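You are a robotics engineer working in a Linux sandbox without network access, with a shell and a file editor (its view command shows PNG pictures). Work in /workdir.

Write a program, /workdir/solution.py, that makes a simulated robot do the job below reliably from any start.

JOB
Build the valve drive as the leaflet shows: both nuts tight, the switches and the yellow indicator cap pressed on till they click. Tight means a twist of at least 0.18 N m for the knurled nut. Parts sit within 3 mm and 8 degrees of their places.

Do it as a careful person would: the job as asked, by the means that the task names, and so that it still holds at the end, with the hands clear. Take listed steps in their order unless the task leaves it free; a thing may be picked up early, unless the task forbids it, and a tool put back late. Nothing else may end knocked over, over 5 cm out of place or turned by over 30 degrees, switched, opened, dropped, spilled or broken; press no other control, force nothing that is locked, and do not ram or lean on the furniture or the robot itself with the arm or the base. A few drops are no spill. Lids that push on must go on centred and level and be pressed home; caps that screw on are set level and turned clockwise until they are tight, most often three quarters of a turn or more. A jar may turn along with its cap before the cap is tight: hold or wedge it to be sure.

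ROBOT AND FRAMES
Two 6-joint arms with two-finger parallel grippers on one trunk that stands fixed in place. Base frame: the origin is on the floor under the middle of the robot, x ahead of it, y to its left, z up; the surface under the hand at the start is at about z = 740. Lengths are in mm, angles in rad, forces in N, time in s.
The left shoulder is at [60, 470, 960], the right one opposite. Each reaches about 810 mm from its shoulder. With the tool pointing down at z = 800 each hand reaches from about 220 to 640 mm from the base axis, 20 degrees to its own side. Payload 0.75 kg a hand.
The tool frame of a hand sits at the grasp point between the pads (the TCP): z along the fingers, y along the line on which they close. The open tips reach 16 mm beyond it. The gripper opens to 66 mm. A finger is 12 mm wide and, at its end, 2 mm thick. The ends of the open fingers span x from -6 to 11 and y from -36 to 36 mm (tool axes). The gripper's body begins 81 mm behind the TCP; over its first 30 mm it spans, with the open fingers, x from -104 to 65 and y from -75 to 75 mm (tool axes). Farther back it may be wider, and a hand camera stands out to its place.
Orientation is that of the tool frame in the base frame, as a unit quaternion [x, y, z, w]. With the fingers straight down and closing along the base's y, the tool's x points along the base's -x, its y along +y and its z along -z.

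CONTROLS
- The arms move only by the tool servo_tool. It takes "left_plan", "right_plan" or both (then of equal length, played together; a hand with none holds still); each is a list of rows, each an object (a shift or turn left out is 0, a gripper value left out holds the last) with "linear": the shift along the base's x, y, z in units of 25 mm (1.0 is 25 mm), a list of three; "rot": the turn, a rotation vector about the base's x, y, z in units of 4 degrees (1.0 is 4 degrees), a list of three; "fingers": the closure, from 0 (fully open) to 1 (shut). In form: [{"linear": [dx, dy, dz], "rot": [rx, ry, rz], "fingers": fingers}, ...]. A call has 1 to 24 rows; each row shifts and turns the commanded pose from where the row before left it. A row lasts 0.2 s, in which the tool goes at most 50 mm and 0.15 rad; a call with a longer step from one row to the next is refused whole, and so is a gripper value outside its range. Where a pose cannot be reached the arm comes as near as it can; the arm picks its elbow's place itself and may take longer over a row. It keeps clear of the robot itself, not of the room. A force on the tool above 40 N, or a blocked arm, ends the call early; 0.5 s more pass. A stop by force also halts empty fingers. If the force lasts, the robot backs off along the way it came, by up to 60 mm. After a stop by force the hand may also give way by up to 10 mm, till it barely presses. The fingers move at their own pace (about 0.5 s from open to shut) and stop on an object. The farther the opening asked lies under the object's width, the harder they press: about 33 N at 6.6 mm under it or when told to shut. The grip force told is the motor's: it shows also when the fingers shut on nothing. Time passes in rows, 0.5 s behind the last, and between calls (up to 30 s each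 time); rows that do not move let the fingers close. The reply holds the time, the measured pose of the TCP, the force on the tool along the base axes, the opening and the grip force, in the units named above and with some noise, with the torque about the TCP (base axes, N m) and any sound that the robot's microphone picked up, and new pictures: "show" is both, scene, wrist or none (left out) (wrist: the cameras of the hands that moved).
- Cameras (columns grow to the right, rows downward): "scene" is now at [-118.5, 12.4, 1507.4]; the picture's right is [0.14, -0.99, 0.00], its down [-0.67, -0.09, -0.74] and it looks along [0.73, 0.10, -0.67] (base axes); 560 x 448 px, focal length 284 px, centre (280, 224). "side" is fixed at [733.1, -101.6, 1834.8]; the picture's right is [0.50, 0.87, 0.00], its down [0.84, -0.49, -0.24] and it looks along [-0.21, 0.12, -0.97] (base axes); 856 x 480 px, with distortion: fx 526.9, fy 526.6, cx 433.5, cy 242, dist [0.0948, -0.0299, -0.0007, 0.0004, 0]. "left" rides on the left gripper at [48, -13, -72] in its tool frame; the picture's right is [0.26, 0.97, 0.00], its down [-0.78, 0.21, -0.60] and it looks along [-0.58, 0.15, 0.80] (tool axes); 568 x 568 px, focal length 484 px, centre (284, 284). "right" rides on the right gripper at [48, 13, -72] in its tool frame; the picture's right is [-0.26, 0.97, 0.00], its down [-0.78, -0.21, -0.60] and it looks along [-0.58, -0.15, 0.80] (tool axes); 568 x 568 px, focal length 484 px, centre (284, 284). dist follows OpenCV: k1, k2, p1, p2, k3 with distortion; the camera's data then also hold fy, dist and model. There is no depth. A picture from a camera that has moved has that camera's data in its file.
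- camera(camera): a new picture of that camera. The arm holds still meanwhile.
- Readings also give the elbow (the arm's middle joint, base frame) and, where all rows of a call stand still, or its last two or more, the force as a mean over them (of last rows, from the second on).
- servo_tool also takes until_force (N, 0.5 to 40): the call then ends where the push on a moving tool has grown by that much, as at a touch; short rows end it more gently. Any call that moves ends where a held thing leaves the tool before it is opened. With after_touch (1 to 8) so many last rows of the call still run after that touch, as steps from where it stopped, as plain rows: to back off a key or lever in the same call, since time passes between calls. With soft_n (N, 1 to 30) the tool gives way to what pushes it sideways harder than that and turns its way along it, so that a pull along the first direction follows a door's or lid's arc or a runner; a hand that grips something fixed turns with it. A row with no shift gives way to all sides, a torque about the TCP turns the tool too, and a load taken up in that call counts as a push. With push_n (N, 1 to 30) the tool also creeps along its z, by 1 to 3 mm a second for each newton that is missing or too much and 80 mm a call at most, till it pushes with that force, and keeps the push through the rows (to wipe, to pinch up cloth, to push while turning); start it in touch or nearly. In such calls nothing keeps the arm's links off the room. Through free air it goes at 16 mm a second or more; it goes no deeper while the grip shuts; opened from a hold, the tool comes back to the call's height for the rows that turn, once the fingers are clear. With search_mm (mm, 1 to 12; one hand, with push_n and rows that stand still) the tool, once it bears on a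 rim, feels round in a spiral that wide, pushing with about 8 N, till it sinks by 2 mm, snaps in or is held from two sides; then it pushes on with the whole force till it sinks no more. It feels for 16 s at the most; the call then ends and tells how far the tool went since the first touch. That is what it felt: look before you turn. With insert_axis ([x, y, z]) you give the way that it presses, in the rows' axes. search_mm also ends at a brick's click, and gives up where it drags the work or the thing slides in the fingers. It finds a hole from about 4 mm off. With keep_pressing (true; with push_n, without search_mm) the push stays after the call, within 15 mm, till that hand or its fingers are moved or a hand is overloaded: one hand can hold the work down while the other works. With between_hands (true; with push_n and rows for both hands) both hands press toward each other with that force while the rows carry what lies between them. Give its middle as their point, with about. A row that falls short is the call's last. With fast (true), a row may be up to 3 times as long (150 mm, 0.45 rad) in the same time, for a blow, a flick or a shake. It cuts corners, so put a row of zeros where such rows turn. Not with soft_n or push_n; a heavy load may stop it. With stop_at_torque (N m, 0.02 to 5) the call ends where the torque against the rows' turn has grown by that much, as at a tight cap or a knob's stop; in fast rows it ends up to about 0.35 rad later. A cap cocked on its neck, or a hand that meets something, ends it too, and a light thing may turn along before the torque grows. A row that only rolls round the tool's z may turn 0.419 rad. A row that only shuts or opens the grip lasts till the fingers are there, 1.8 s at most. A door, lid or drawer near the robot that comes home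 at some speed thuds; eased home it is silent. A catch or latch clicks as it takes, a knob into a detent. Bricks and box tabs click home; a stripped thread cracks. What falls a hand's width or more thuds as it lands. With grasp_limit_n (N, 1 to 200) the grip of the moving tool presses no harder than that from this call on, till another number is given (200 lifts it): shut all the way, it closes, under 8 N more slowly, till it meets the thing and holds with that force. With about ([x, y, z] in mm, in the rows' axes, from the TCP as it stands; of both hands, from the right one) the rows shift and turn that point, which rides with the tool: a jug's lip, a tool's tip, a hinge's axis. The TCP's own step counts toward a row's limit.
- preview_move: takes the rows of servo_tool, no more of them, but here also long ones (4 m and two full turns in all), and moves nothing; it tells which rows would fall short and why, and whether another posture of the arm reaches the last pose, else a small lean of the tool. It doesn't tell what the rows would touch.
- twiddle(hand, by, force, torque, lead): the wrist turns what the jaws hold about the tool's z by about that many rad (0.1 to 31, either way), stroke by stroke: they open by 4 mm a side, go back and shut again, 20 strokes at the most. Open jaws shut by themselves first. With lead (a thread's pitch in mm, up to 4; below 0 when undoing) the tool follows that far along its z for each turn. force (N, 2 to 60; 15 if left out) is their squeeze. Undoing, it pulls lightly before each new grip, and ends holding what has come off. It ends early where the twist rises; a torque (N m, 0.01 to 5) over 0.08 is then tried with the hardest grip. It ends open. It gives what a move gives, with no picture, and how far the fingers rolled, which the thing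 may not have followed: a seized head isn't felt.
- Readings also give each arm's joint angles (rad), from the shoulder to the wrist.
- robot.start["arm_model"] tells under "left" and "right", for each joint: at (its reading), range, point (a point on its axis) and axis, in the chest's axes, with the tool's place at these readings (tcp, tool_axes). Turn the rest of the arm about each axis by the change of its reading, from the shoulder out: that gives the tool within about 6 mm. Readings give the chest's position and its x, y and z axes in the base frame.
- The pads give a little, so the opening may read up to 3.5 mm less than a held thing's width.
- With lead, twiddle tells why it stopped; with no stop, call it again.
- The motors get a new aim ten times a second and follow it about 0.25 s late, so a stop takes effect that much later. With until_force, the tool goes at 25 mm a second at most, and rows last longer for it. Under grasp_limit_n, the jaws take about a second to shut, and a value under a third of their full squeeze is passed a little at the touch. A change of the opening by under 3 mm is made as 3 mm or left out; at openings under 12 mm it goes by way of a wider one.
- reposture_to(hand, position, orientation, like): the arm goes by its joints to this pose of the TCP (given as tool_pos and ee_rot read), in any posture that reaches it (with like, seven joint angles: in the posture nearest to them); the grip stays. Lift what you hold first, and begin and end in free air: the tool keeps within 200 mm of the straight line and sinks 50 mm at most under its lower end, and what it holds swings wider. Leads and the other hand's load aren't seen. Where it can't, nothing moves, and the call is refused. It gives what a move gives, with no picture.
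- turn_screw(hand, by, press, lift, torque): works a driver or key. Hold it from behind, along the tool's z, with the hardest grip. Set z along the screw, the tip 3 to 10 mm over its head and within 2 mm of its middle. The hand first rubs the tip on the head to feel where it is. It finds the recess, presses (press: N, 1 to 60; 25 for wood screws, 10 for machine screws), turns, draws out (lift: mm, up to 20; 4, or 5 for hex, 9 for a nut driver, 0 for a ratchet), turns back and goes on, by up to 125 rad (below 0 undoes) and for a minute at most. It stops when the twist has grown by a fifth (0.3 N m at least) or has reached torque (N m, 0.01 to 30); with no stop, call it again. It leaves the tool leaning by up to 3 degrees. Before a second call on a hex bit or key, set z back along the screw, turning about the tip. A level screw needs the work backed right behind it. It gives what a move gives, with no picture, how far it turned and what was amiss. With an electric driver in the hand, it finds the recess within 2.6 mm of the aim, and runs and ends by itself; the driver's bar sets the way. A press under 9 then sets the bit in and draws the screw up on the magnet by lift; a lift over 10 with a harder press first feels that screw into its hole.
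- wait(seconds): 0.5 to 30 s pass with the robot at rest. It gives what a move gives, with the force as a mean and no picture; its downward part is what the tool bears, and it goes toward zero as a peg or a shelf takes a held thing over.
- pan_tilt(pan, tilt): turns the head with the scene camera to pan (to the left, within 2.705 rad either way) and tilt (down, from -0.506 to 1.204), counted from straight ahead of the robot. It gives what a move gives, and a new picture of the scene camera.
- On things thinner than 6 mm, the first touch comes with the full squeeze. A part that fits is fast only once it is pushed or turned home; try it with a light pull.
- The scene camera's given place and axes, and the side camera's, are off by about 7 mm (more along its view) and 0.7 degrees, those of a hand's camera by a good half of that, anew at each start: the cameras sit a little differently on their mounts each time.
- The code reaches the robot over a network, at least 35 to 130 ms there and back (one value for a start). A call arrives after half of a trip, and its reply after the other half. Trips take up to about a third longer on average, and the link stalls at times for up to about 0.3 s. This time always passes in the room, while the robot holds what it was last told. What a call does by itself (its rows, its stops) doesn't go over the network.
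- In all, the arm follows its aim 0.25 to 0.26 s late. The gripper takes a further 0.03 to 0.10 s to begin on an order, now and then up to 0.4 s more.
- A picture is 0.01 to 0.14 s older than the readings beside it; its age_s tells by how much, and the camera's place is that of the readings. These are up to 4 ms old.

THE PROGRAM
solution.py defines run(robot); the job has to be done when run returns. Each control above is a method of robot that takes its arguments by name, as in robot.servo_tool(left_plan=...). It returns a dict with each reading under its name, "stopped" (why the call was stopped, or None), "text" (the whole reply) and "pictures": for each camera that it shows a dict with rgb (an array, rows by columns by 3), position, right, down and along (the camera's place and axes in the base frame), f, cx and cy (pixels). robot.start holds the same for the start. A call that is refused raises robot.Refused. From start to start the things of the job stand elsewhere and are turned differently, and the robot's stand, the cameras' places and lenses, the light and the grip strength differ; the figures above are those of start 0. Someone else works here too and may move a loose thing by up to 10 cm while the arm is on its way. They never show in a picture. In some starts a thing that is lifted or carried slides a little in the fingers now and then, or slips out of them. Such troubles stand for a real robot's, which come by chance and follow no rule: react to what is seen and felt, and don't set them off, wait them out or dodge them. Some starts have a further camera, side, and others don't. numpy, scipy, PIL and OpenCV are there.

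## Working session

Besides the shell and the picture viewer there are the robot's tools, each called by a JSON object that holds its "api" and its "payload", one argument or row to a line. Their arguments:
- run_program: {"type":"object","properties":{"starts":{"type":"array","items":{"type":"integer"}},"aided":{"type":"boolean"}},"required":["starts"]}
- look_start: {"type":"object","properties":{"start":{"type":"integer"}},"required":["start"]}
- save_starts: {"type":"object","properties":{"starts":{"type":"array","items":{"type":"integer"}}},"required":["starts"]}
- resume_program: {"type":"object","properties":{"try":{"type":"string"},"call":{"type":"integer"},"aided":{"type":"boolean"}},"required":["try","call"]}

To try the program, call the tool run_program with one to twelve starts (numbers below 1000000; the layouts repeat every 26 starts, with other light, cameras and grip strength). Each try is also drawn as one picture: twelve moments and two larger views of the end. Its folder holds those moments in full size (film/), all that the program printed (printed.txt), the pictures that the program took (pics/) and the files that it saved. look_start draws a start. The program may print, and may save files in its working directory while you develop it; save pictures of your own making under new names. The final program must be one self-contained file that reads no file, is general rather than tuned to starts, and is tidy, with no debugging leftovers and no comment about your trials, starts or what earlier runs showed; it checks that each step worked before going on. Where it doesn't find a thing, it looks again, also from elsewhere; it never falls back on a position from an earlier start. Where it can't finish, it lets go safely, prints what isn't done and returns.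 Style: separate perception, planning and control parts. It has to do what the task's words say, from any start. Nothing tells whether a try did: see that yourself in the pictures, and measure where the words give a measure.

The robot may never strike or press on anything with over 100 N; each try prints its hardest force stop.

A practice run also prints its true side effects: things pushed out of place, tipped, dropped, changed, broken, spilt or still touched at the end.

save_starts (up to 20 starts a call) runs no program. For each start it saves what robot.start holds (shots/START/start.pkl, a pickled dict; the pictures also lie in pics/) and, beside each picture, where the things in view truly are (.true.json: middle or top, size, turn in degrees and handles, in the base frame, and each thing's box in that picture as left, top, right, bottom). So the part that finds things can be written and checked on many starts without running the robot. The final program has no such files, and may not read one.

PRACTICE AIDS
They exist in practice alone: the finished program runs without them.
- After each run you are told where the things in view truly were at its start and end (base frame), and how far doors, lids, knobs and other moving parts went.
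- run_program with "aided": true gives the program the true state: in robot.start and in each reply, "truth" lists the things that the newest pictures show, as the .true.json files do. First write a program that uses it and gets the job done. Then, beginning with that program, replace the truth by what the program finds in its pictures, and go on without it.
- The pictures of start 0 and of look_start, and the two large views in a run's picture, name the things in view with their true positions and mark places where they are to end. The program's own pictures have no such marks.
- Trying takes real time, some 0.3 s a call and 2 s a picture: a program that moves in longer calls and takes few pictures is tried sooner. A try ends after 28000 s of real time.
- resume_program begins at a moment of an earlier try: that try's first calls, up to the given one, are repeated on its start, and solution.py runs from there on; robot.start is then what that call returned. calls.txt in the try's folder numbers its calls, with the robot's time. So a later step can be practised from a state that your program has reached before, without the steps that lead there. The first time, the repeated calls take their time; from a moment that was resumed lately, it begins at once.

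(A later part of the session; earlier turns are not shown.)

```bash
cd /workdir; ls runs/029_start129/pics | tail -40 | tr '\n' ' '; cat tools/shots.py; python3 tools/shots.py 29 129 184,194,204,218,220 0.8 3
```

```text
204_left.json 204_left.png 207_left.json 207_left.png 215_left.json 215_left.png 220_right.json 220_right.png 230_right.json 230_right.png 232_right.json 232_right.png 240_right.json 240_right.png 242_right.json 242_right.png 244_right.json 244_right.png 246_right.json 246_right.png 249_right.json 249_right.png 251_right.json 251_right.png 253_right.json 253_right.png 255_right.json 255_right.png 263_right.json 263_right.png 265_right.json 265_right.png 267_right.json 267_right.png 270_right.json 270_right.png 272_right.json 272_right.png 279_right.json 279_right.png "shots.py RUN START n1,n2,... [scale] [cols]: pictures at these calls with the believed things drawn"
import sys; sys.path.insert(0,'/workdir/dev')
from logs import *
def room_at(sh):
    room=Room(copy.deepcopy(sh['cal'])); room.casting_found=True
    room.trays={k:Thing(tray_body(k),T,quality=.8) for k,T in sh['trays'].items()}
    room.edge=pose([min([T[0,3] for T in sh['trays'].values()] or [400])-215,0,740])
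    if sh['leaflet'] is not None: room.leaflet=Thing(leaflet_body(),sh['leaflet'])
    for n,T in sh['parts']: room.parts.append(Thing(BYNAME[n].body,T,BYNAME[n],.8))
    for i in sh['fitted']:
        p=Thing(STEPS[i].kind.body,pose(),STEPS[i].kind); room.parts.append(p); room.fit(STEPS[i],p)
    return room
if __name__=='__main__':
    D=load(int(sys.argv[1]),int(sys.argv[2])); ns=list(map(int,sys.argv[3].split(','))); sc=float(sys.argv[4]) if len(sys.argv)>4 else .8; ims=[]
    for n in ns:
        sh=min(D['shots'],key=lambda s:abs(s['n']-n)); p=pic_of(sh); room=room_at(sh); b=inv(p.camera)
        items=[(t.body,b@t.pose,(0,0,255) if t.kind else (0,255,0)) for t in room.things() if t.kind or t.body is room.assembly] if len(sys.argv)<7 else []
        ims.append(overlay(p,items,sc,text='%d %s %s'%(sh['n'],sh['h'],sh['stack'][2] if len(sh['stack'])>2 else '')))
    sheet(ims,int(sys.argv[5]) if len(sys.argv)>5 else 3)
```

View /tmp/m.png

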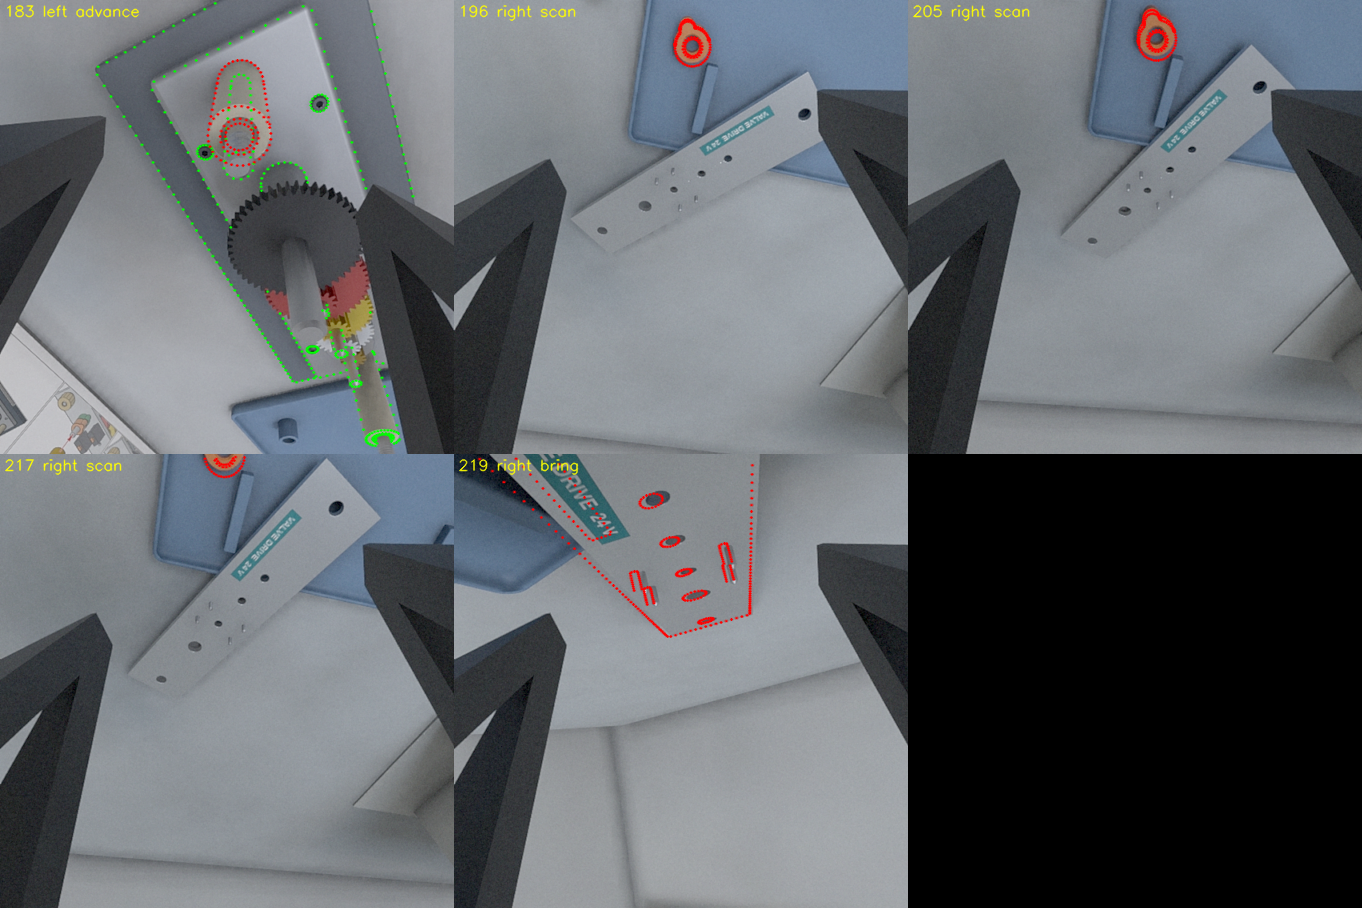

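```bash
cd /workdir; ls -d runs/*_start25 runs/*_start51 runs/*_start77 runs/*_start103 runs/*_start129 2>/dev/null; for r in runs/*_start51 runs/*_start77 runs/*_start25; do echo $r; grep -A12 '== top plate' $r/notes.txt | cut -c1-160; done
```

```text
runs/025_start51
runs/026_start77
runs/029_start129
runs/025_start51
171 242s == top plate
176 258s drag right 32.00 [-36.  -17.5  -0. ]
186 275s drag right 32.00 [-36.4 -16.5  -0. ]
196 293s drag right 32.00 [-34.1 -20.9  -0. ]
204 307s drag right 26.00 [-26.6  -8.7  -0. ]
212 320s drag right 20.00 [-15.6  -3.7  -0. ]
217 327s SETBACK no hand can bring the top plate to its seat
219 332s SETBACK no hand can bring the top plate to its seat
221 336s SETBACK no hand can bring the top plate to its seat
223 341s SETBACK no hand can bring the top plate to its seat
225 346s SETBACK no hand can bring the top plate to its seat
225 346s Traceback (most recent call last):
  File "/workdir/dev/full.py", line 44, in go
runs/026_start77
181 244s == top plate
186 257s drag right 32.00 [-23.8 -14.7  -0. ]
190 262s SETBACK the fingers did not get behind the top plate
192 265s casting 4 True 0.78 339.78 [ 0.5  0.2 -0.8  0.  -0.   0.2]
195 274s drag right 32.00 [-13.9  -7.9  -0. ]
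199 278s SETBACK the fingers did not get behind the top plate
201 281s casting 4 True 0.77 336.37 [-0.  -0.1 -0.2 -0.  -0.  -0. ]
204 290s drag right 32.00 [-24.5 -13.5  -0. ]
208 294s SETBACK the fingers did not get behind the top plate
210 297s casting 4 True 0.78 347.99 [ 0.2  0.4 -0.2  0.  -0.1  0. ]
213 308s drag right 32.00 [-35.8 -17.9  -0. ]
222 326s drag right 32.00 [-27.4 -29.1  -0. ]
228 336s transfer right False lean 39.60 [ 635.6 -157.1  756.7]
runs/*_start25
```

```bash
cd /workdir; cat src/s55_eyes.py
```

```text
from s50_arm import *  # LINK

# =====================================================================================
# Control: looking round
# =====================================================================================

SCAN_PATTERN = ((0, 0), (0, -120), (0, 120), (-95, 100), (-95, -100), (95, 0), (95, 130), (95, -130), (0, 240), (-170, 0))
PARKED = {hand: pose([300, -480 * SIDE[hand], 1010], tool_axes(0)) for hand in HANDS}


class Eyes:
    """Takes the hands' cameras to where they are needed and keeps the room up to date."""

    def __init__(self, robot, arms, planner):
        self.robot, self.arms, self.planner = robot, arms, planner
        self.room, self.calibration = planner.room, planner.room.calibration
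        self.rng = np.random.default_rng(0)
        self.greys = {hand: [] for hand in HANDS}

    def use(self, hand):
        """This hand's arm, with the other one out of its way."""
        for other in self.arms.values():
            if other.hand != hand:
                self.park(other)
        return self.arms[hand]

    def park(self, arm):
        if norm(arm.tool[:3, 3] - PARKED[arm.hand][:3, 3]) > 60:
            arm.travel(PARKED[arm.hand])

    def snap(self, arm):
        picture = arm.picture()
        greys = self.greys[arm.hand]
        if len(greys) < 5:
            greys.append(bench_grey(picture))
        picture.grey = np.median(greys, 0)
        return picture

    def around(self, picture, subject=None):
        """The picture with everything but the subject (by default the casting) known to be in front."""
        back = inv(picture.camera)
        others = [thing for thing in self.room.things()
                  if thing is not subject and (subject or thing.body is not self.room.assembly)]
        return picture.screened(picture.blockers + [(thing.body, back @ thing.pose, -0.4) for thing in others
                                                    if norm(thing.pose[:3, 3] - picture.camera[:3, 3]) < 450])

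    def view(self, hand, target, distance, **wishes):
        """A picture of a point, with the fingers open unless they hold a part; None if the hand cannot get one."""
        T = self.planner.viewpoint(hand, np.asarray(target, float), distance, **wishes)
        if T is None:
            return None
        arm = self.use(hand)
        arm.travel(T, None if arm.held else FULL_OPENING)
        return self.snap(arm)

    def learn_fingers(self, picture):
        arm = self.arms[picture.hand]
        expected = inv(self.calibration.mount(arm.hand))
        spread = carried(spread_of(3.5, 0.35 * DEG), expected[:3, 3])
        fit = locate(picture.screened([]), fingers_body(arm.opening), expected, spread, self.rng)
        if fit.agreement > 0.55:
            self.calibration.saw_fingers(arm.hand, fit)
        return fit.agreement > 0.55

    def learn_casting(self, picture, pushes=(0, 8)):
        """Fit the casting in a picture and correct the calibration by it. It may have been pushed this far."""
        view, before = self.around(picture), self.calibration.casting()
        for pushed in pushes:
            trial = copy.deepcopy(self.calibration)
            trial.loosen(pushed)
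            expected, covariance = trial.expect(picture.hand, picture.joints)
            fit = locate(view, self.room.assembly, expected, 1.5 * covariance, self.rng)
            needs = ((0.72, 70), (0.6, 250)) if pushed else ((0.55, 30), (0.72, 12))
            good = any(fit.agreement > agreement and fit.support > support for agreement, support in needs)
            log("casting", pushed, good, fit.agreement, fit.support, (picture.camera[:3, :3] @ gap(fit.pose, expected).reshape(2, 3).T).T.ravel() * [1, 1, 1, 57, 57, 57])  # LINK
            if good:
                self.calibration.loosen(pushed)
                self.calibration.saw_casting(picture.hand, picture.joints, fit)
                picture.camera = self.calibration.camera(picture.hand, picture.joints)
                self.room.carry_along(before)
            if good or fit.support < 25 * fit.agreement:
                break
        return good

    def relocate_casting(self, hand=None):
        """Look at the whole casting from above, since it may have been pushed; the picture that shows it, if any."""
        centre = self.calibration.casting()[:3, 3] + 50 * Z
        hand = hand or min(HANDS, key=lambda hand: norm(self.arms[hand].tool[:3, 3] - centre))
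        for distance, turn in ((250, 0), (300, 25), (300, -25)):
            picture = self.view(hand, centre, distance, lean=5 * DEG, turn=turn * DEG, lowest=BENCH_Z + 160)
            if picture and self.learn_casting(picture, (4, 18)):
                return picture
        return None

    def overview(self, attempt):
        pan, tilt = ((0.0, 0.75), (0.15, 0.68), (-0.15, 0.82))[attempt]
        return Picture(self.robot.pan_tilt(pan=pan, tilt=tilt)["pictures"]["scene"])

    def find_casting(self, guess):
        for aside in (0, 110, -110):
            centre = guess + aside * Y
            for hand in sorted(HANDS, key=lambda hand: SIDE[hand] * centre[1]):
                picture = self.view(hand, centre, 330, lean=0.0, lowest=BENCH_Z + 150)
                fit = casting_in(picture, self.room.assembly, centre, self.rng) if picture else Fit(None)
                if fit.agreement > 0.65 and fit.support > 130:
                    self.calibration.set_casting(picture.camera @ fit.pose)
                    self.calibration.saw_casting(hand, picture.joints, fit)
                    self.room.casting_found = True
                    return hand
        raise Setback("the casting was not found")

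    def calibrate(self, hand):
        """Look at the casting from several sides, which shows the zero errors of the joints."""
        centre, seen = self.calibration.casting()[:3, 3] + 40 * Z, 0
        for lean, turn, distance in ((0, 0, 300), (40, 25, 220), (15, -30, 220), (25, 0, 260), (10, 35, 260)):
            if seen < 3:
                picture = self.view(hand, centre, distance, lean=lean * DEG, turn=SIDE[hand] * turn * DEG,
                                    lowest=BENCH_Z + 125)
                seen += bool(picture and self.learn_casting(picture))

    def learn_tray(self, picture, tray):
        """Fit a tray in a picture; where it does not match at its place, it may have been pushed."""
        view, expected = self.around(picture, tray), inv(picture.camera) @ tray.pose
        for shift in (5, 14) if tray.quality else (14,):
            spread = picture.spread([shift, shift, 1.2], np.array([0.5, 0.5, shift / 3]) * DEG)
            fit = locate(view, tray.body, expected, spread, self.rng, 2)
            if (fit.agreement > 0.6 and fit.support > 25) or (shift == 5 and fit.agreement > 0.68 and fit.support > 12):
                T = picture.camera @ fit.pose
                tray.pose, tray.quality = pose([*T[:2, 3], BENCH_Z], rot_z(heading(T[:3, 0]))), fit.agreement
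            if fit.agreement > 0.55 or fit.support < 25 * fit.agreement:
                break

    def survey(self):
        """Find the furniture of the job and calibrate both hands."""
        room = self.room
        for arm in self.arms.values():
            self.park(arm)
        for attempt in range(3):
            overview = self.overview(attempt)
            trays = trays_in_overview(overview)
            if trays:
                break
        else:
            raise Setback("the trays were not found")
        room.trays = {side: Thing(tray_body(side), T) for side, T in trays.items()}
        for arm in self.arms.values():
            if not self.learn_fingers(arm.picture()):
                picture = self.view(arm.hand, trays[arm.hand][:3, 3], 330, lowest=BENCH_Z + 150)
                if not (picture and self.learn_fingers(picture)):
                    raise Setback("the %s camera does not show its fingers" % arm.hand)
        first = self.find_casting((trays["left"][:3, 3] + trays["right"][:3, 3]) / 2 - 20 * X)
        casting = self.calibration.casting()
        align_overview(overview, casting)
        nearest = min(T[0, 3] for T in trays.values()) - 120
        leaflet, edge = leaflet_in_overview(overview, casting), bench_edge_in_overview(overview, nearest)
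        room.leaflet = Thing(leaflet_body(), pose(casting[:3, 3] + 175 * X) if leaflet is None else leaflet)
        room.edge = pose([nearest - 35, 0, BENCH_Z]) if edge is None else edge
        for hand in sorted(HANDS, key=lambda hand: hand != first):
            self.calibrate(hand)
            self.scan(hand, [kind for kind in KINDS if kind.side == hand], room.trays[hand].pose[:3, 3], 3, 6)

    def wanting(self, kinds):
        return [kind for kind in kinds
                if self.room.missing(kind) > 0 or any(part.quality < SURE for part in self.room.of_kind(kind))]

    def scan(self, side, kinds, centre, fewest, most, turn=0.0, thorough=False):
        """Look at the bench round a point till the parts of these kinds are found."""
        tray, taken = self.room.trays[side], 0
        for dx, dy in SCAN_PATTERN:
            if taken >= most or (taken >= fewest and not self.wanting(kinds)):
                break
            target = np.r_[centre[:2], BENCH_Z] + [dx, -SIDE[side] * dy, 0]
            hand = min(HANDS, key=lambda hand: norm(target - SHOULDER[hand]) - 80 * (hand == side))
            picture = self.view(hand, target, 310, turn=turn)
            if picture:
                taken += 1
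                self.learn_tray(picture, tray)
                spot_parts(picture, self.room, kinds if taken <= fewest else self.wanting(kinds), self.rng, thorough)

    def find(self, kind):
        """Look for a part: where it was last, then round its tray, the casting and the other tray."""
        room, last_seen = self.room, self.room.lost.pop(kind, None)
        casting, askance = self.calibration.casting()[:3, 3], 35 * DEG * SIDE[kind.side]
        places = [(kind.side, room.trays[kind.side].pose[:3, 3], 10, 0.0), (kind.side, casting, 5, 0.0),
                  *((side, tray.pose[:3, 3], 5, 0.0) for side, tray in room.trays.items() if side != kind.side),
                  (kind.side, casting, 10, askance), (kind.side, room.trays[kind.side].pose[:3, 3], 10, askance)]
        if last_seen is not None:
            side = min(HANDS, key=lambda side: norm(room.trays[side].pose[:3, 3] - last_seen))
            places[:0] = [(side, last_seen, 5, 0.0), (side, last_seen, 2, askance)]
        wanted = len(room.of_kind(kind)) + (room.missing(kind) > 0)
        for side, centre, most, turn in places:
            if len(room.of_kind(kind)) < wanted:
                self.scan(side, [kind], centre, 1, most, turn, True)
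        return len(room.of_kind(kind)) >= wanted

    def examine(self, part):
        """Look at a loose part from above; False if it is not there."""
        for hand in sorted(HANDS, key=lambda hand: norm(part.middle - SHOULDER[hand])):
            picture = self.view(hand, part.middle, 190 + part.kind.radius)
            if picture:
                return self.inspect(picture, part)
        return True

    def inspect(self, picture, part):
        """Fit a loose part and its neighbours in a close picture; False if it is not there."""
        room, middle = self.room, part.middle
        for tray in room.trays.values():
            if norm(tray.pose[:3, 3] - middle) < 220:
                self.learn_tray(picture, tray)
        for other in sorted(room.parts, key=lambda other: other is not part):
            if other is part or norm(other.middle - middle) < 80 + other.kind.radius:
                view = self.around(picture, other)
                whole = view.shows(apply(inv(picture.camera) @ other.pose, other.corners + 2 * Z)).mean()
                fit = refit(view, room, other, self.rng) if other is part or whole > 0.6 else None
                confirmed = fit and norm(gap(picture.camera @ fit.pose, other.pose)[:3]) < 3
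                if fit and fit.agreement > FOUND - 0.11 * confirmed:
                    other.pose = picture.camera @ fit.pose
                    other.quality = fit.agreement if other is part else max(fit.agreement, other.quality)
                elif other is part or (fit and whole > 0.9 and fit.agreement < 0.35):
                    room.lose(other)
        spot_parts(picture, room, [kind for kind in KINDS if room.missing(kind) > 0 and kind is not part.kind], self.rng)
        if part not in room.parts or part.quality < SURE:
            part.quality += 0.05         # another reading of the picture has to be clearly better
            spot_parts(picture, room, [part.kind], self.rng, True)
        return part in room.parts

    def check_hold(self, arm, picture):
        """Measure how the held part sits between the fingers; False if it is not seen there."""
        kind, mount = arm.held.kind, self.calibration.mount(arm.hand)
        view, best = picture.screened(picture.blockers[:1]), Fit(None)
        for start, shift, swing in ((arm.gripped, 1.2, 1.5), (arm.in_hand, 4.0, 5.0), (arm.in_hand, 7.0, 20.0)):
            spread = spread_of([shift, 0.3 * shift, shift], np.array([0.7 * shift, swing, 0.8 * shift]) * DEG)
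            spread = carried(spread, start[:3, 3] - TIP)
            spread[3:, 3:] += np.outer(start[:3, 2], start[:3, 2]) * (0 if kind.copies else kind.yaw_period / 2.5) ** 2
            fit = fit_part(view, kind, inv(mount) @ start, rotated(spread, mount[:3, :3].T), self.rng, 3)
            best = fit if fit.agreement > best.agreement + 0.07 else best
            if best.agreement > 0.85 - 0.03 * shift:
                break
        log("in hand", best.agreement, None if best.pose is None else gap(mount @ best.pose, arm.gripped) * [1, 1, 1, 57, 57, 57], arm.opening)  # LINK
        if best.agreement > 0.36:
            arm.in_hand = mount @ best.pose
            arm.held.pose = arm.tool @ arm.in_hand
            if norm(gap(arm.in_hand, arm.gripped) * [1, 1, 1, 40, 40, 40]) > 3:
                arm.gripped = arm.in_hand
        return best.agreement > 0.36

    def seen_on_casting(self, picture, part, expected):
        """Fit the casting, and a part that was left on it at the expected pose (casting's frame)."""
        kind, best = part.kind, Fit(None)
        part.pose = self.calibration.casting() @ expected
        self.learn_casting(picture)
        part.pose = self.calibration.casting() @ expected
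        view = self.around(picture, part)
        for shift, height, tilt, yaw in ((0.5, 0.7, 0.6, 4), (0.6, 7, 1, 10), (3, 8, 6, 10)):
            yaw = yaw * DEG if kind.copies else max(kind.yaw_period / 2.5, 0.01)
            spread = picture.spread([shift, shift, height], [tilt * DEG, tilt * DEG, yaw])
            fit = fit_part(view, kind, inv(picture.camera) @ part.pose, spread, self.rng, 3)
            best = fit if fit.agreement > best.agreement + 0.06 else best
            if best.agreement > 0.8:
                break
        log("seen", best.agreement, None if best.pose is None else gap(self.room.on_casting(picture.camera @ best.pose), expected) * [1, 1, 1, 57, 57, 57])  # LINK
        if best.agreement > 0.5:
            part.pose = picture.camera @ best.pose
        return best.agreement > 0.5

    def check_on_casting(self, part, step):
        """Whether a part that was left on the casting is seen in its place; it is lost if it does not show at all."""
        expected = pose([*step.seat[:2, 3], self.room.on_casting(part.pose)[2, 3]])
        for arm in self.arms.values():
            if (norm(apply(arm.tool, TIP) - part.middle) < 90 and self.seen_on_casting(self.snap(arm), part, expected)
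                    and step.holds(self.room.on_casting(part.pose))):
                return True
        whole = self.relocate_casting()
        middle = apply(self.calibration.casting() @ expected, part.kind.centre)
        hands = sorted(HANDS, key=lambda hand: norm(middle - SHOULDER[hand]))
        closer = (self.view(hand, middle, distance, lean=10 * DEG, turn=turn * DEG, lowest=BENCH_Z + 110)
                  for distance, hand, turn in itertools.product((190, 270), hands, (25, -25)))
        for picture in itertools.chain(itertools.islice(filter(None, closer), 4), filter(None, [whole])):
            if self.seen_on_casting(picture, part, expected):
                return step.holds(self.room.on_casting(part.pose))
        self.room.lose(part)
        return False
```

```bash
cd /workdir; cat tools/slips.py; grep -A30 '== top plate' runs/026_start77/notes.txt | tail -19 | cut -c1-160; for r in runs/029_start*; do echo $r; awk '/== top plate/{f=1} /== nut/{f=0} f' $r/notes.txt | grep -E 'transfer|closed|in hand|SETBACK|drag' | cut -c1-140; done
```

```text
"slips.py: every slip-out and in-hand slide in the logged runs"
import sys; sys.path.insert(0,'/workdir/dev')
from logs import *
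for r in map(int,sys.argv[1:]):
    for D in load(r):
        notes=D['notes']; step=''; out=[]
        for i,l in enumerate(notes):
            w=l.split()
            if len(w)<3: continue
            if w[2]=='==': step=' '.join(w[3:])
            if 'slipped out' in l:
                n=int(w[0]); c=next(c for c in D['calls'] if c['n']==n); sh=[s for s in D['shots'] if s['n']<n and s['held']][-1:]
                h='left' if 'left_plan' in c['kw'] else 'right'
                tip=apply(inv(sh[0]['in_hand']),TIP).round(1) if sh else None
                lean=angle_between((inv(sh[0]['in_hand']))[:3,2],-Z)/DEG if sh else 0
                out.append('  OUT %s n%d %s rows %d %s tip %s lean %.0f'%(step,n,[s for s in c['stack'] if s not in('play','follow','move','g')][:2],len(c['kw'].get(h+'_plan',[])),(c['r']['stopped'] or '')[:18],tip,lean))
            if w[2]=='in' and '[' in l:
                g=np.array(l[l.index('[')+1:l.index(']')].split(),float)
                if float(w[4])>.5 and (norm(g[:3])>2.5 or abs(g[4])>4): out.append('  slide %s n%s %s'%(step[:8],w[0],g.round().astype(int).tolist()))
        print(r,D['start'],len(out)); print('\n'.join(out[:9])) if out else None
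228 336s transfer right False lean 39.60 [ 635.6 -157.1  756.7]
230 340s look [ 0.5  0.3 -0.6  0.7 -0.5  0. ] 0.80
235 346s closed 51.70 52 [-0.1 -1.4 -1.2 -0.3  0.2 -0.1]
237 347s in hand 0.67 [ 0.1 -0.2  0.4 -0.5 -0.3 -0. ] 51.70
239 350s in hand 0.71 [ 0.2 -0.2  0.3 -0.3 -0.2 -0.1] 51.70
241 353s down 1.50 [ 1.2  1.6  2.   0.1 -0.4 -0. ]
245 356s transfer left True lean 30.00 [456.6 -63.1 756. ]
250 369s look [ 2.5 -1.3 -2.4  0.3  0.3  0. ] 0.70
255 375s closed 51.70 52 [ 0.4 -0.7 -0.2 -0.4 -0.1 -0. ]
257 376s in hand 0.57 [ 0.5  0.  -0.5  0.7 -0.2  0.4] 51.70
260 387s in hand 0.56 [ 0.6 -0.1 -0.2  0.4 -0.4  0.2] 51.70
260 387s casting 0 True 0.97 30.90 [-10.    0.6  -1.4   0.1   0.5  -0.2]
261 389s lower 40.50 [-1.1  0.3 39.1  0.1  0.2 -0. ] [ 2.4 -0.9  2.3] 
262 389s in hand 0.59 [ 0.7 -0.1 -0.2  0.6 -0.3  0.3] 51.70
262 389s casting 0 False 0.17 4.41 [-1.   0.9 -0.2  0.   0.1 -0. ]
262 389s casting 8 False 0.99 31.63 [-9.6 -0.  -0.   0.   0.  -0. ]
264 391s aim 0 [-1.   0.1 38.8  0.2  0.1  0.1]
265 392s lower 27.50 [ 0.3  1.5 30.9  0.7 -0.3 -0.2] [1.6 0.  9.7] 
266 393s helped [ 0.2  1.6 30.8  0.7 -0.3 -0.2] [ 3.5 -1.3 15.1]
runs/029_start106
170 238s transfer right False lean 1.90 [ 517.1 -162.5  756.8]
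177 252s closed 51.60 52 [ 0.1 -1.  -0.4 -0.1 -0.1 -0.1]
179 254s in hand 0.70 [ 0.3 -0.  -0.3 -0.2  0.1 -0. ] 51.60
181 258s in hand 0.69 [ 0.2 -0.1 -0.3  0.1  0.1 -0.1] 51.60
187 264s transfer right True lean 30.24 [ 355.2 -230.2  755.6]
194 276s closed 51.60 52 [ 1.7 -0.8 -0.1 -0.3 -0.1  0. ]
195 278s SETBACK the top plate slipped out of the fingers
200 285s transfer right True lean 34.19 [ 354.5 -230.3  755.5]
206 295s closed 51.70 52 [-1.5 -0.  -0.5 -0.1  0.3 -0. ]
208 297s in hand 0.56 [-0.2 -0.1  0.4  0.1 -0.3  0.1] 51.70
211 305s in hand 0.59 [-0.2  0.   0.8  0.9  0.2  0.6] 51.70
213 307s in hand 0.58 [-0.3  0.1  0.8  0.5  0.   0.4] 51.70
222 320s in hand 0.59 [ 0.8  0.2 -0.7  0.1  6.9  0.1] 51.70
229 333s SETBACK the top plate cannot be put on as it is held
232 340s in hand 0.61 [ 0.1 -0.  -0.4 -0.2  0.  -0.1] 51.70
241 351s transfer right True lean 30.37 [ 355.  -230.2  754.5]
247 362s closed 51.60 52 [ 0.6 -0.9 -0.1 -0.2  0.3  0.1]
249 364s in hand 0.60 [-0.4  0.2  0.4  0.5 -0.4  0.4] 51.60
252 372s in hand 0.54 [-0.5  0.3  0.6  0.3 -0.7  0.3] 51.60
254 374s in hand 0.54 [-0.4  0.3  0.7  0.5 -0.8  0.4] 51.60
runs/029_start108
191 276s transfer right False lean 21.04 [ 656.2 -408.3  757.6]
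200 294s closed 51.60 52 [-0.5  0.6 -0.2 -0.1  0.1  0.2]
202 295s in hand 0.61 [ 0.1 -0.2 -0.1  0.1 -0.1  0.2] 51.60
205 304s in hand 0.61 [ 0.  -0.3  0.1 -0.2 -0.2 -0. ] 51.60
212 311s transfer right True lean 32.15 [ 405.4 -246.6  744.6]
219 322s closed 51.20 52 [ 1.1 -0.8  0.3 -0.1 -0.1 -0.1]
221 323s in hand 0.70 [ 0.5 -0.3 -1.2 -0.3  0.   0.1] 51.20
223 328s in hand 0.72 [ 1.5 -0.2  1.2 -0.8  0.2  0.4] 51.20
225 330s in hand 0.70 [ 1.5 -0.2  1.3 -0.7  0.2  0.3] 51.20
runs/029_start110
259 358s transfer right False lean 5.59 [ 616.2 -429.6  755.7]
268 376s closed 51.80 52 [ 1.5  0.4  1.1 -0.  -0.   0. ]
270 377s in hand 0.72 [ 0.4 -0.3 -0.  -0.3 -0.   0. ] 51.80
272 381s in hand 0.70 [ 0.2 -0.3  0.2 -0.1 -0.1 -0. ] 51.80
279 388s transfer left True lean 35.79 [ 401.8 -116.3  745.6]
287 406s closed 51.20 52 [ 0.9 -0.6  0.6 -0.4  0.   0.1]
289 407s in hand 0.76 [-0.3  0.3 -1.2 -0.2 -0.3  0.4] 51.20
291 410s in hand 0.74 [-0.3  0.2 -1.3 -0.1 -0.2  0.2] 51.20
293 412s in hand 0.74 [-0.3  0.2 -1.4 -0.1 -0.2  0.2] 51.20
runs/029_start111
311 434s transfer right False lean 37.51 [ 671.9 -294.   759.3]
315 446s SETBACK the top plate cannot be gripped as planned
317 450s transfer right False lean 29.81 [ 670.7 -288.1  759. ]
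324 464s closed 50.80 52 [ 0.3  0.9  0.1  0.  -0.2  0.1]
326 466s in hand 0.60 [ 1.1 -1.2 -0.1  0.3  0.4  0.1] 50.80
329 475s in hand 0.54 [ 1.  -1.3  0.2  0.2  0.2 -0.1] 50.80
335 482s transfer right True lean 25.99 [ 527.9 -237.1  755.3]
342 495s closed 51.50 52 [ 0.2  0.3  0.1 -0.1  0.  -0.2]
344 497s in hand 0.61 [ 0.6 -0.2 -0.1 -0.5 -0.4 -0.5] 51.50
347 505s in hand 0.54 [ 0.7 -0.2 -0.3 -0.4  0.1 -0.3] 51.50
349 507s in hand 0.53 [ 0.6 -0.2 -0.4 -0.7  0.  -0.5] 51.50
runs/029_start112
193 262s transfer right False lean 30.66 [ 640.2 -128.3  755.7]
200 278s closed 51.30 52 [0.2 0.2 0.3 0.  0.  0.3]
202 279s in hand 0.69 [-0.1 -0.3 -0.2 -0.3 -0.7  0.2] 51.30
204 285s in hand 0.70 [-0.2 -0.4 -0.1 -0.1 -0.8 -0. ] 51.30
211 294s transfer left True lean 3.52 [358.2  60.8 744.6]
218 310s closed 51.30 52 [ 0.8  1.3 -0.1  0.1 -0.  -0.1]
220 312s in hand 0.67 [ 0.5  0.1 -0.9  0.5  0.1 -0.1] 51.30
221 316s SETBACK the top plate slipped out of the fingers
340 487s SETBACK the top plate was not found
runs/029_start115
177 245s transfer right False lean 5.57 [ 598.3 -199.2  762.1]
184 260s closed 51.50 52 [-0.2 -1.1 -0.5 -0.1  0.1 -0.3]
186 262s in hand 0.72 [-0.3 -0.2 -0.3  0.1  0.  -0.5] 51.50
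188 264s in hand 0.73 [-0.2 -0.2 -0.5 -0.2  0.1 -0.5] 51.50
194 271s transfer right True lean 36.33 [ 566.9 -211.6  765. ]
201 284s closed 51.40 52 [ 0.1  0.4 -0.5 -0.2  0.   0.2]
203 285s in hand 0.61 [ 0.2 -0.2 -0.1 -0.4 -0.2  0.1] 51.40
205 290s in hand 0.70 [-0.1 -0.4  0.5 -0.5 -0.2  0. ] 51.40
207 292s in hand 0.69 [-0.4 -0.5  1.1 -0.2 -0.3 -0.3] 51.40
runs/029_start117
185 259s transfer right False lean 24.84 [558.4 -91.4 760.2]
194 277s closed 51.30 52 [-0.  -0.5  0.9 -0.5  0.1  0.2]
196 278s in hand 0.69 [-0.6 -0.3 -0.4 -0.8 -0.4  0.3] 51.30
198 284s in hand 0.69 [-0.9 -0.4  0.1 -0.2 -0.6  0. ] 51.30
204 290s transfer left True lean 15.55 [420.6  22.  752. ]
213 306s closed 51.70 52 [ 2.3 -1.2  1.4 -0.1 -0.2 -0.2]
215 308s in hand 0.69 [ 0.3  0.2 -0.9  0.4 -0.2 -0.3] 51.70
217 311s in hand 0.69 [ 0.2  0.2 -0.6  0.1 -0.3 -0.2] 51.70
219 313s in hand 0.69 [ 0.2  0.2 -0.7  0.2 -0.2 -0.2] 51.70
runs/029_start118
191 261s transfer right False lean 45.37 [ 661.5 -178.3  759.3]
195 273s SETBACK the top plate cannot be gripped as planned
197 276s transfer right False lean 48.98 [ 661.4 -178.8  758.6]
202 287s closed 51.30 52 [ 1.8 -0.4 -0.4 -0.  -0.2 -0.3]
204 289s in hand 0.78 [-0.2 -0.2  1.  -0.   0.  -0.4] 51.30
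206 292s in hand 0.80 [-0.  -0.2  0.7 -0.1  0.1 -0.4] 51.30
213 300s transfer right False lean 31.75 [ 636.5 -230.9  759.8]
219 314s closed 51.30 52 [ 0.7  1.   0.2  0.1 -0.2 -0.2]
221 316s in hand 0.70 [ 0.9 -0.1 -0.  -0.3  0.  -0.4] 51.30
224 326s in hand 0.65 [ 0.7 -0.2  0.2 -0.1  0.  -0.2] 51.30
230 333s transfer left False lean 20.07 [467.2 -20.3 745.9]
239 353s closed 51.60 52 [-0.8  0.1  0.2  0.3  0.1 -0.1]
241 355s in hand 0.70 [-0.6  0.2 -0.3 -0.1 -0.8 -0.3] 51.60
243 360s in hand 0.79 [-0.6  0.2 -0.2 -0.  -0.8 -0.3] 51.60
249 367s transfer left True lean 21.77 [579.9 415.  755.7]
256 380s closed 51.30 52 [-0.1 -0.4 -0.9  0.1 -0.2 -0.1]
258 381s in hand 0.68 [ 0.1  0.1  0.  -0.3  0.1  0.1] 51.30
259 384s SETBACK the top plate slipped out of the fingers
264 392s transfer left True lean 21.88 [572.7 416.9 756. ]
269 401s closed 51.30 52 [ 0.9  0.4 -0.9  0.3 -0.1 -0.1]
271 403s in hand 0.67 [-0.1  0.1  0.  -0.4  0.  -0. ] 51.30
273 408s in hand 0.66 [-0.1  0.1  0.  -0.2  0.  -0. ] 51.30
275 410s in hand 0.65 [-0.1  0.1 -0.  -0.1  0.1 -0.1] 51.30
284 422s in hand 0.66 [ 1.   0.1  5.8  0.2 -1.4  0.1] 51.30
286 424s in hand 0.68 [-0.2  0.   0.2 -0.2 -0.1  0.1] 51.30
288 426s in hand 0.70 [ 0.  0.  0.  0. -0.  0.] 51.30
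runs/029_start122
248 355s transfer right True lean 34.83 [ 619.7 -440.8  756.2]
258 374s SETBACK the fingers did not get round the top plate
260 379s transfer right False lean 7.16 [ 619.4 -441.5  754.7]
267 391s closed 51.50 52 [ 1.1  0.8 -0.9  0.1  0.3 -0.1]
269 393s in hand 0.65 [-0.1 -0.3 -0.1  0.6 -0.   0.1] 51.50
272 401s in hand 0.66 [-0.1 -0.3 -0.1  0.2 -0.  -0. ] 51.50
278 408s transfer right True lean 39.97 [ 625.5 -292.3  762.8]
285 423s closed 51.80 52 [ 0.  -0.   0.5  0.4  0.4 -0.2]
287 425s in hand 0.75 [-0.  -0.4 -0.3  0.6  0.4 -0.1] 51.80
289 430s in hand 0.78 [ 1.8 -0.3  2.5  0.   5.2 -0.2] 51.50
291 431s in hand 0.76 [-0.   0.   0.   0.1 -0.  -0.1] 51.50
293 434s in hand 0.79 [-0.  -0.   0.   0.1  0.  -0.1] 51.50
runs/029_start123
181 250s transfer right False lean 8.32 [ 601.7 -290.   757.6]
189 267s closed 51.30 52 [-0.3 -0.2 -0.3 -0.1  0.1 -0. ]
191 268s in hand 0.57 [ 0.2 -0.2 -0.   0.   0.  -0.1] 51.30
194 275s in hand 0.55 [ 0.2 -0.1  0.1  0.1 -0.1 -0.1] 51.30
200 281s transfer right True lean 24.54 [ 526.6 -233.6  755.6]
206 289s closed 51.30 52 [ 0.7 -0.5  0.2 -0.   0.1 -0.1]
208 291s in hand 0.70 [ 0.3 -0.2 -0.  -0.5 -0.1  0.1] 51.30
210 294s in hand 0.68 [ 0.2 -0.3  0.2 -0.6 -0.1  0.1] 51.30
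212 296s in hand 0.68 [ 0.3 -0.3  0.1 -0.6 -0.1  0.1] 51.30
runs/029_start126
245 386s transfer right True lean 12.26 [ 621.  -350.2  759.1]
254 401s closed 51.20 52 [ 0.4  0.4  1.9 -0.4  0.4  0.1]
256 403s in hand 0.74 [-0.1 -0.3 -0.   0.  -0.2  0.1] 51.20
258 407s in hand 0.67 [-0.3 -0.3  0.4  0.1 -0.2  0.1] 51.20
260 409s in hand 0.67 [-0.3 -0.3  0.1  0.  -0.1  0.2] 51.20
runs/029_start129
188 277s drag right 32.00 [-34.2 -20.7  -0. ]
199 293s drag right 32.00 [-26.9 -29.6  -0. ]
207 308s SETBACK no hand can bring the top plate to its seat
213 319s SETBACK no hand can bring the top plate to its seat
217 326s transfer right False lean 43.63 [ 638.9 -156.6  756.6]
224 340s SETBACK the fingers did not get round the top plate
228 351s SETBACK no hand can bring the top plate to its seat
232 358s transfer right False lean 43.66 [ 638.6 -156.5  756.6]
239 371s SETBACK the fingers did not get round the top plate
```

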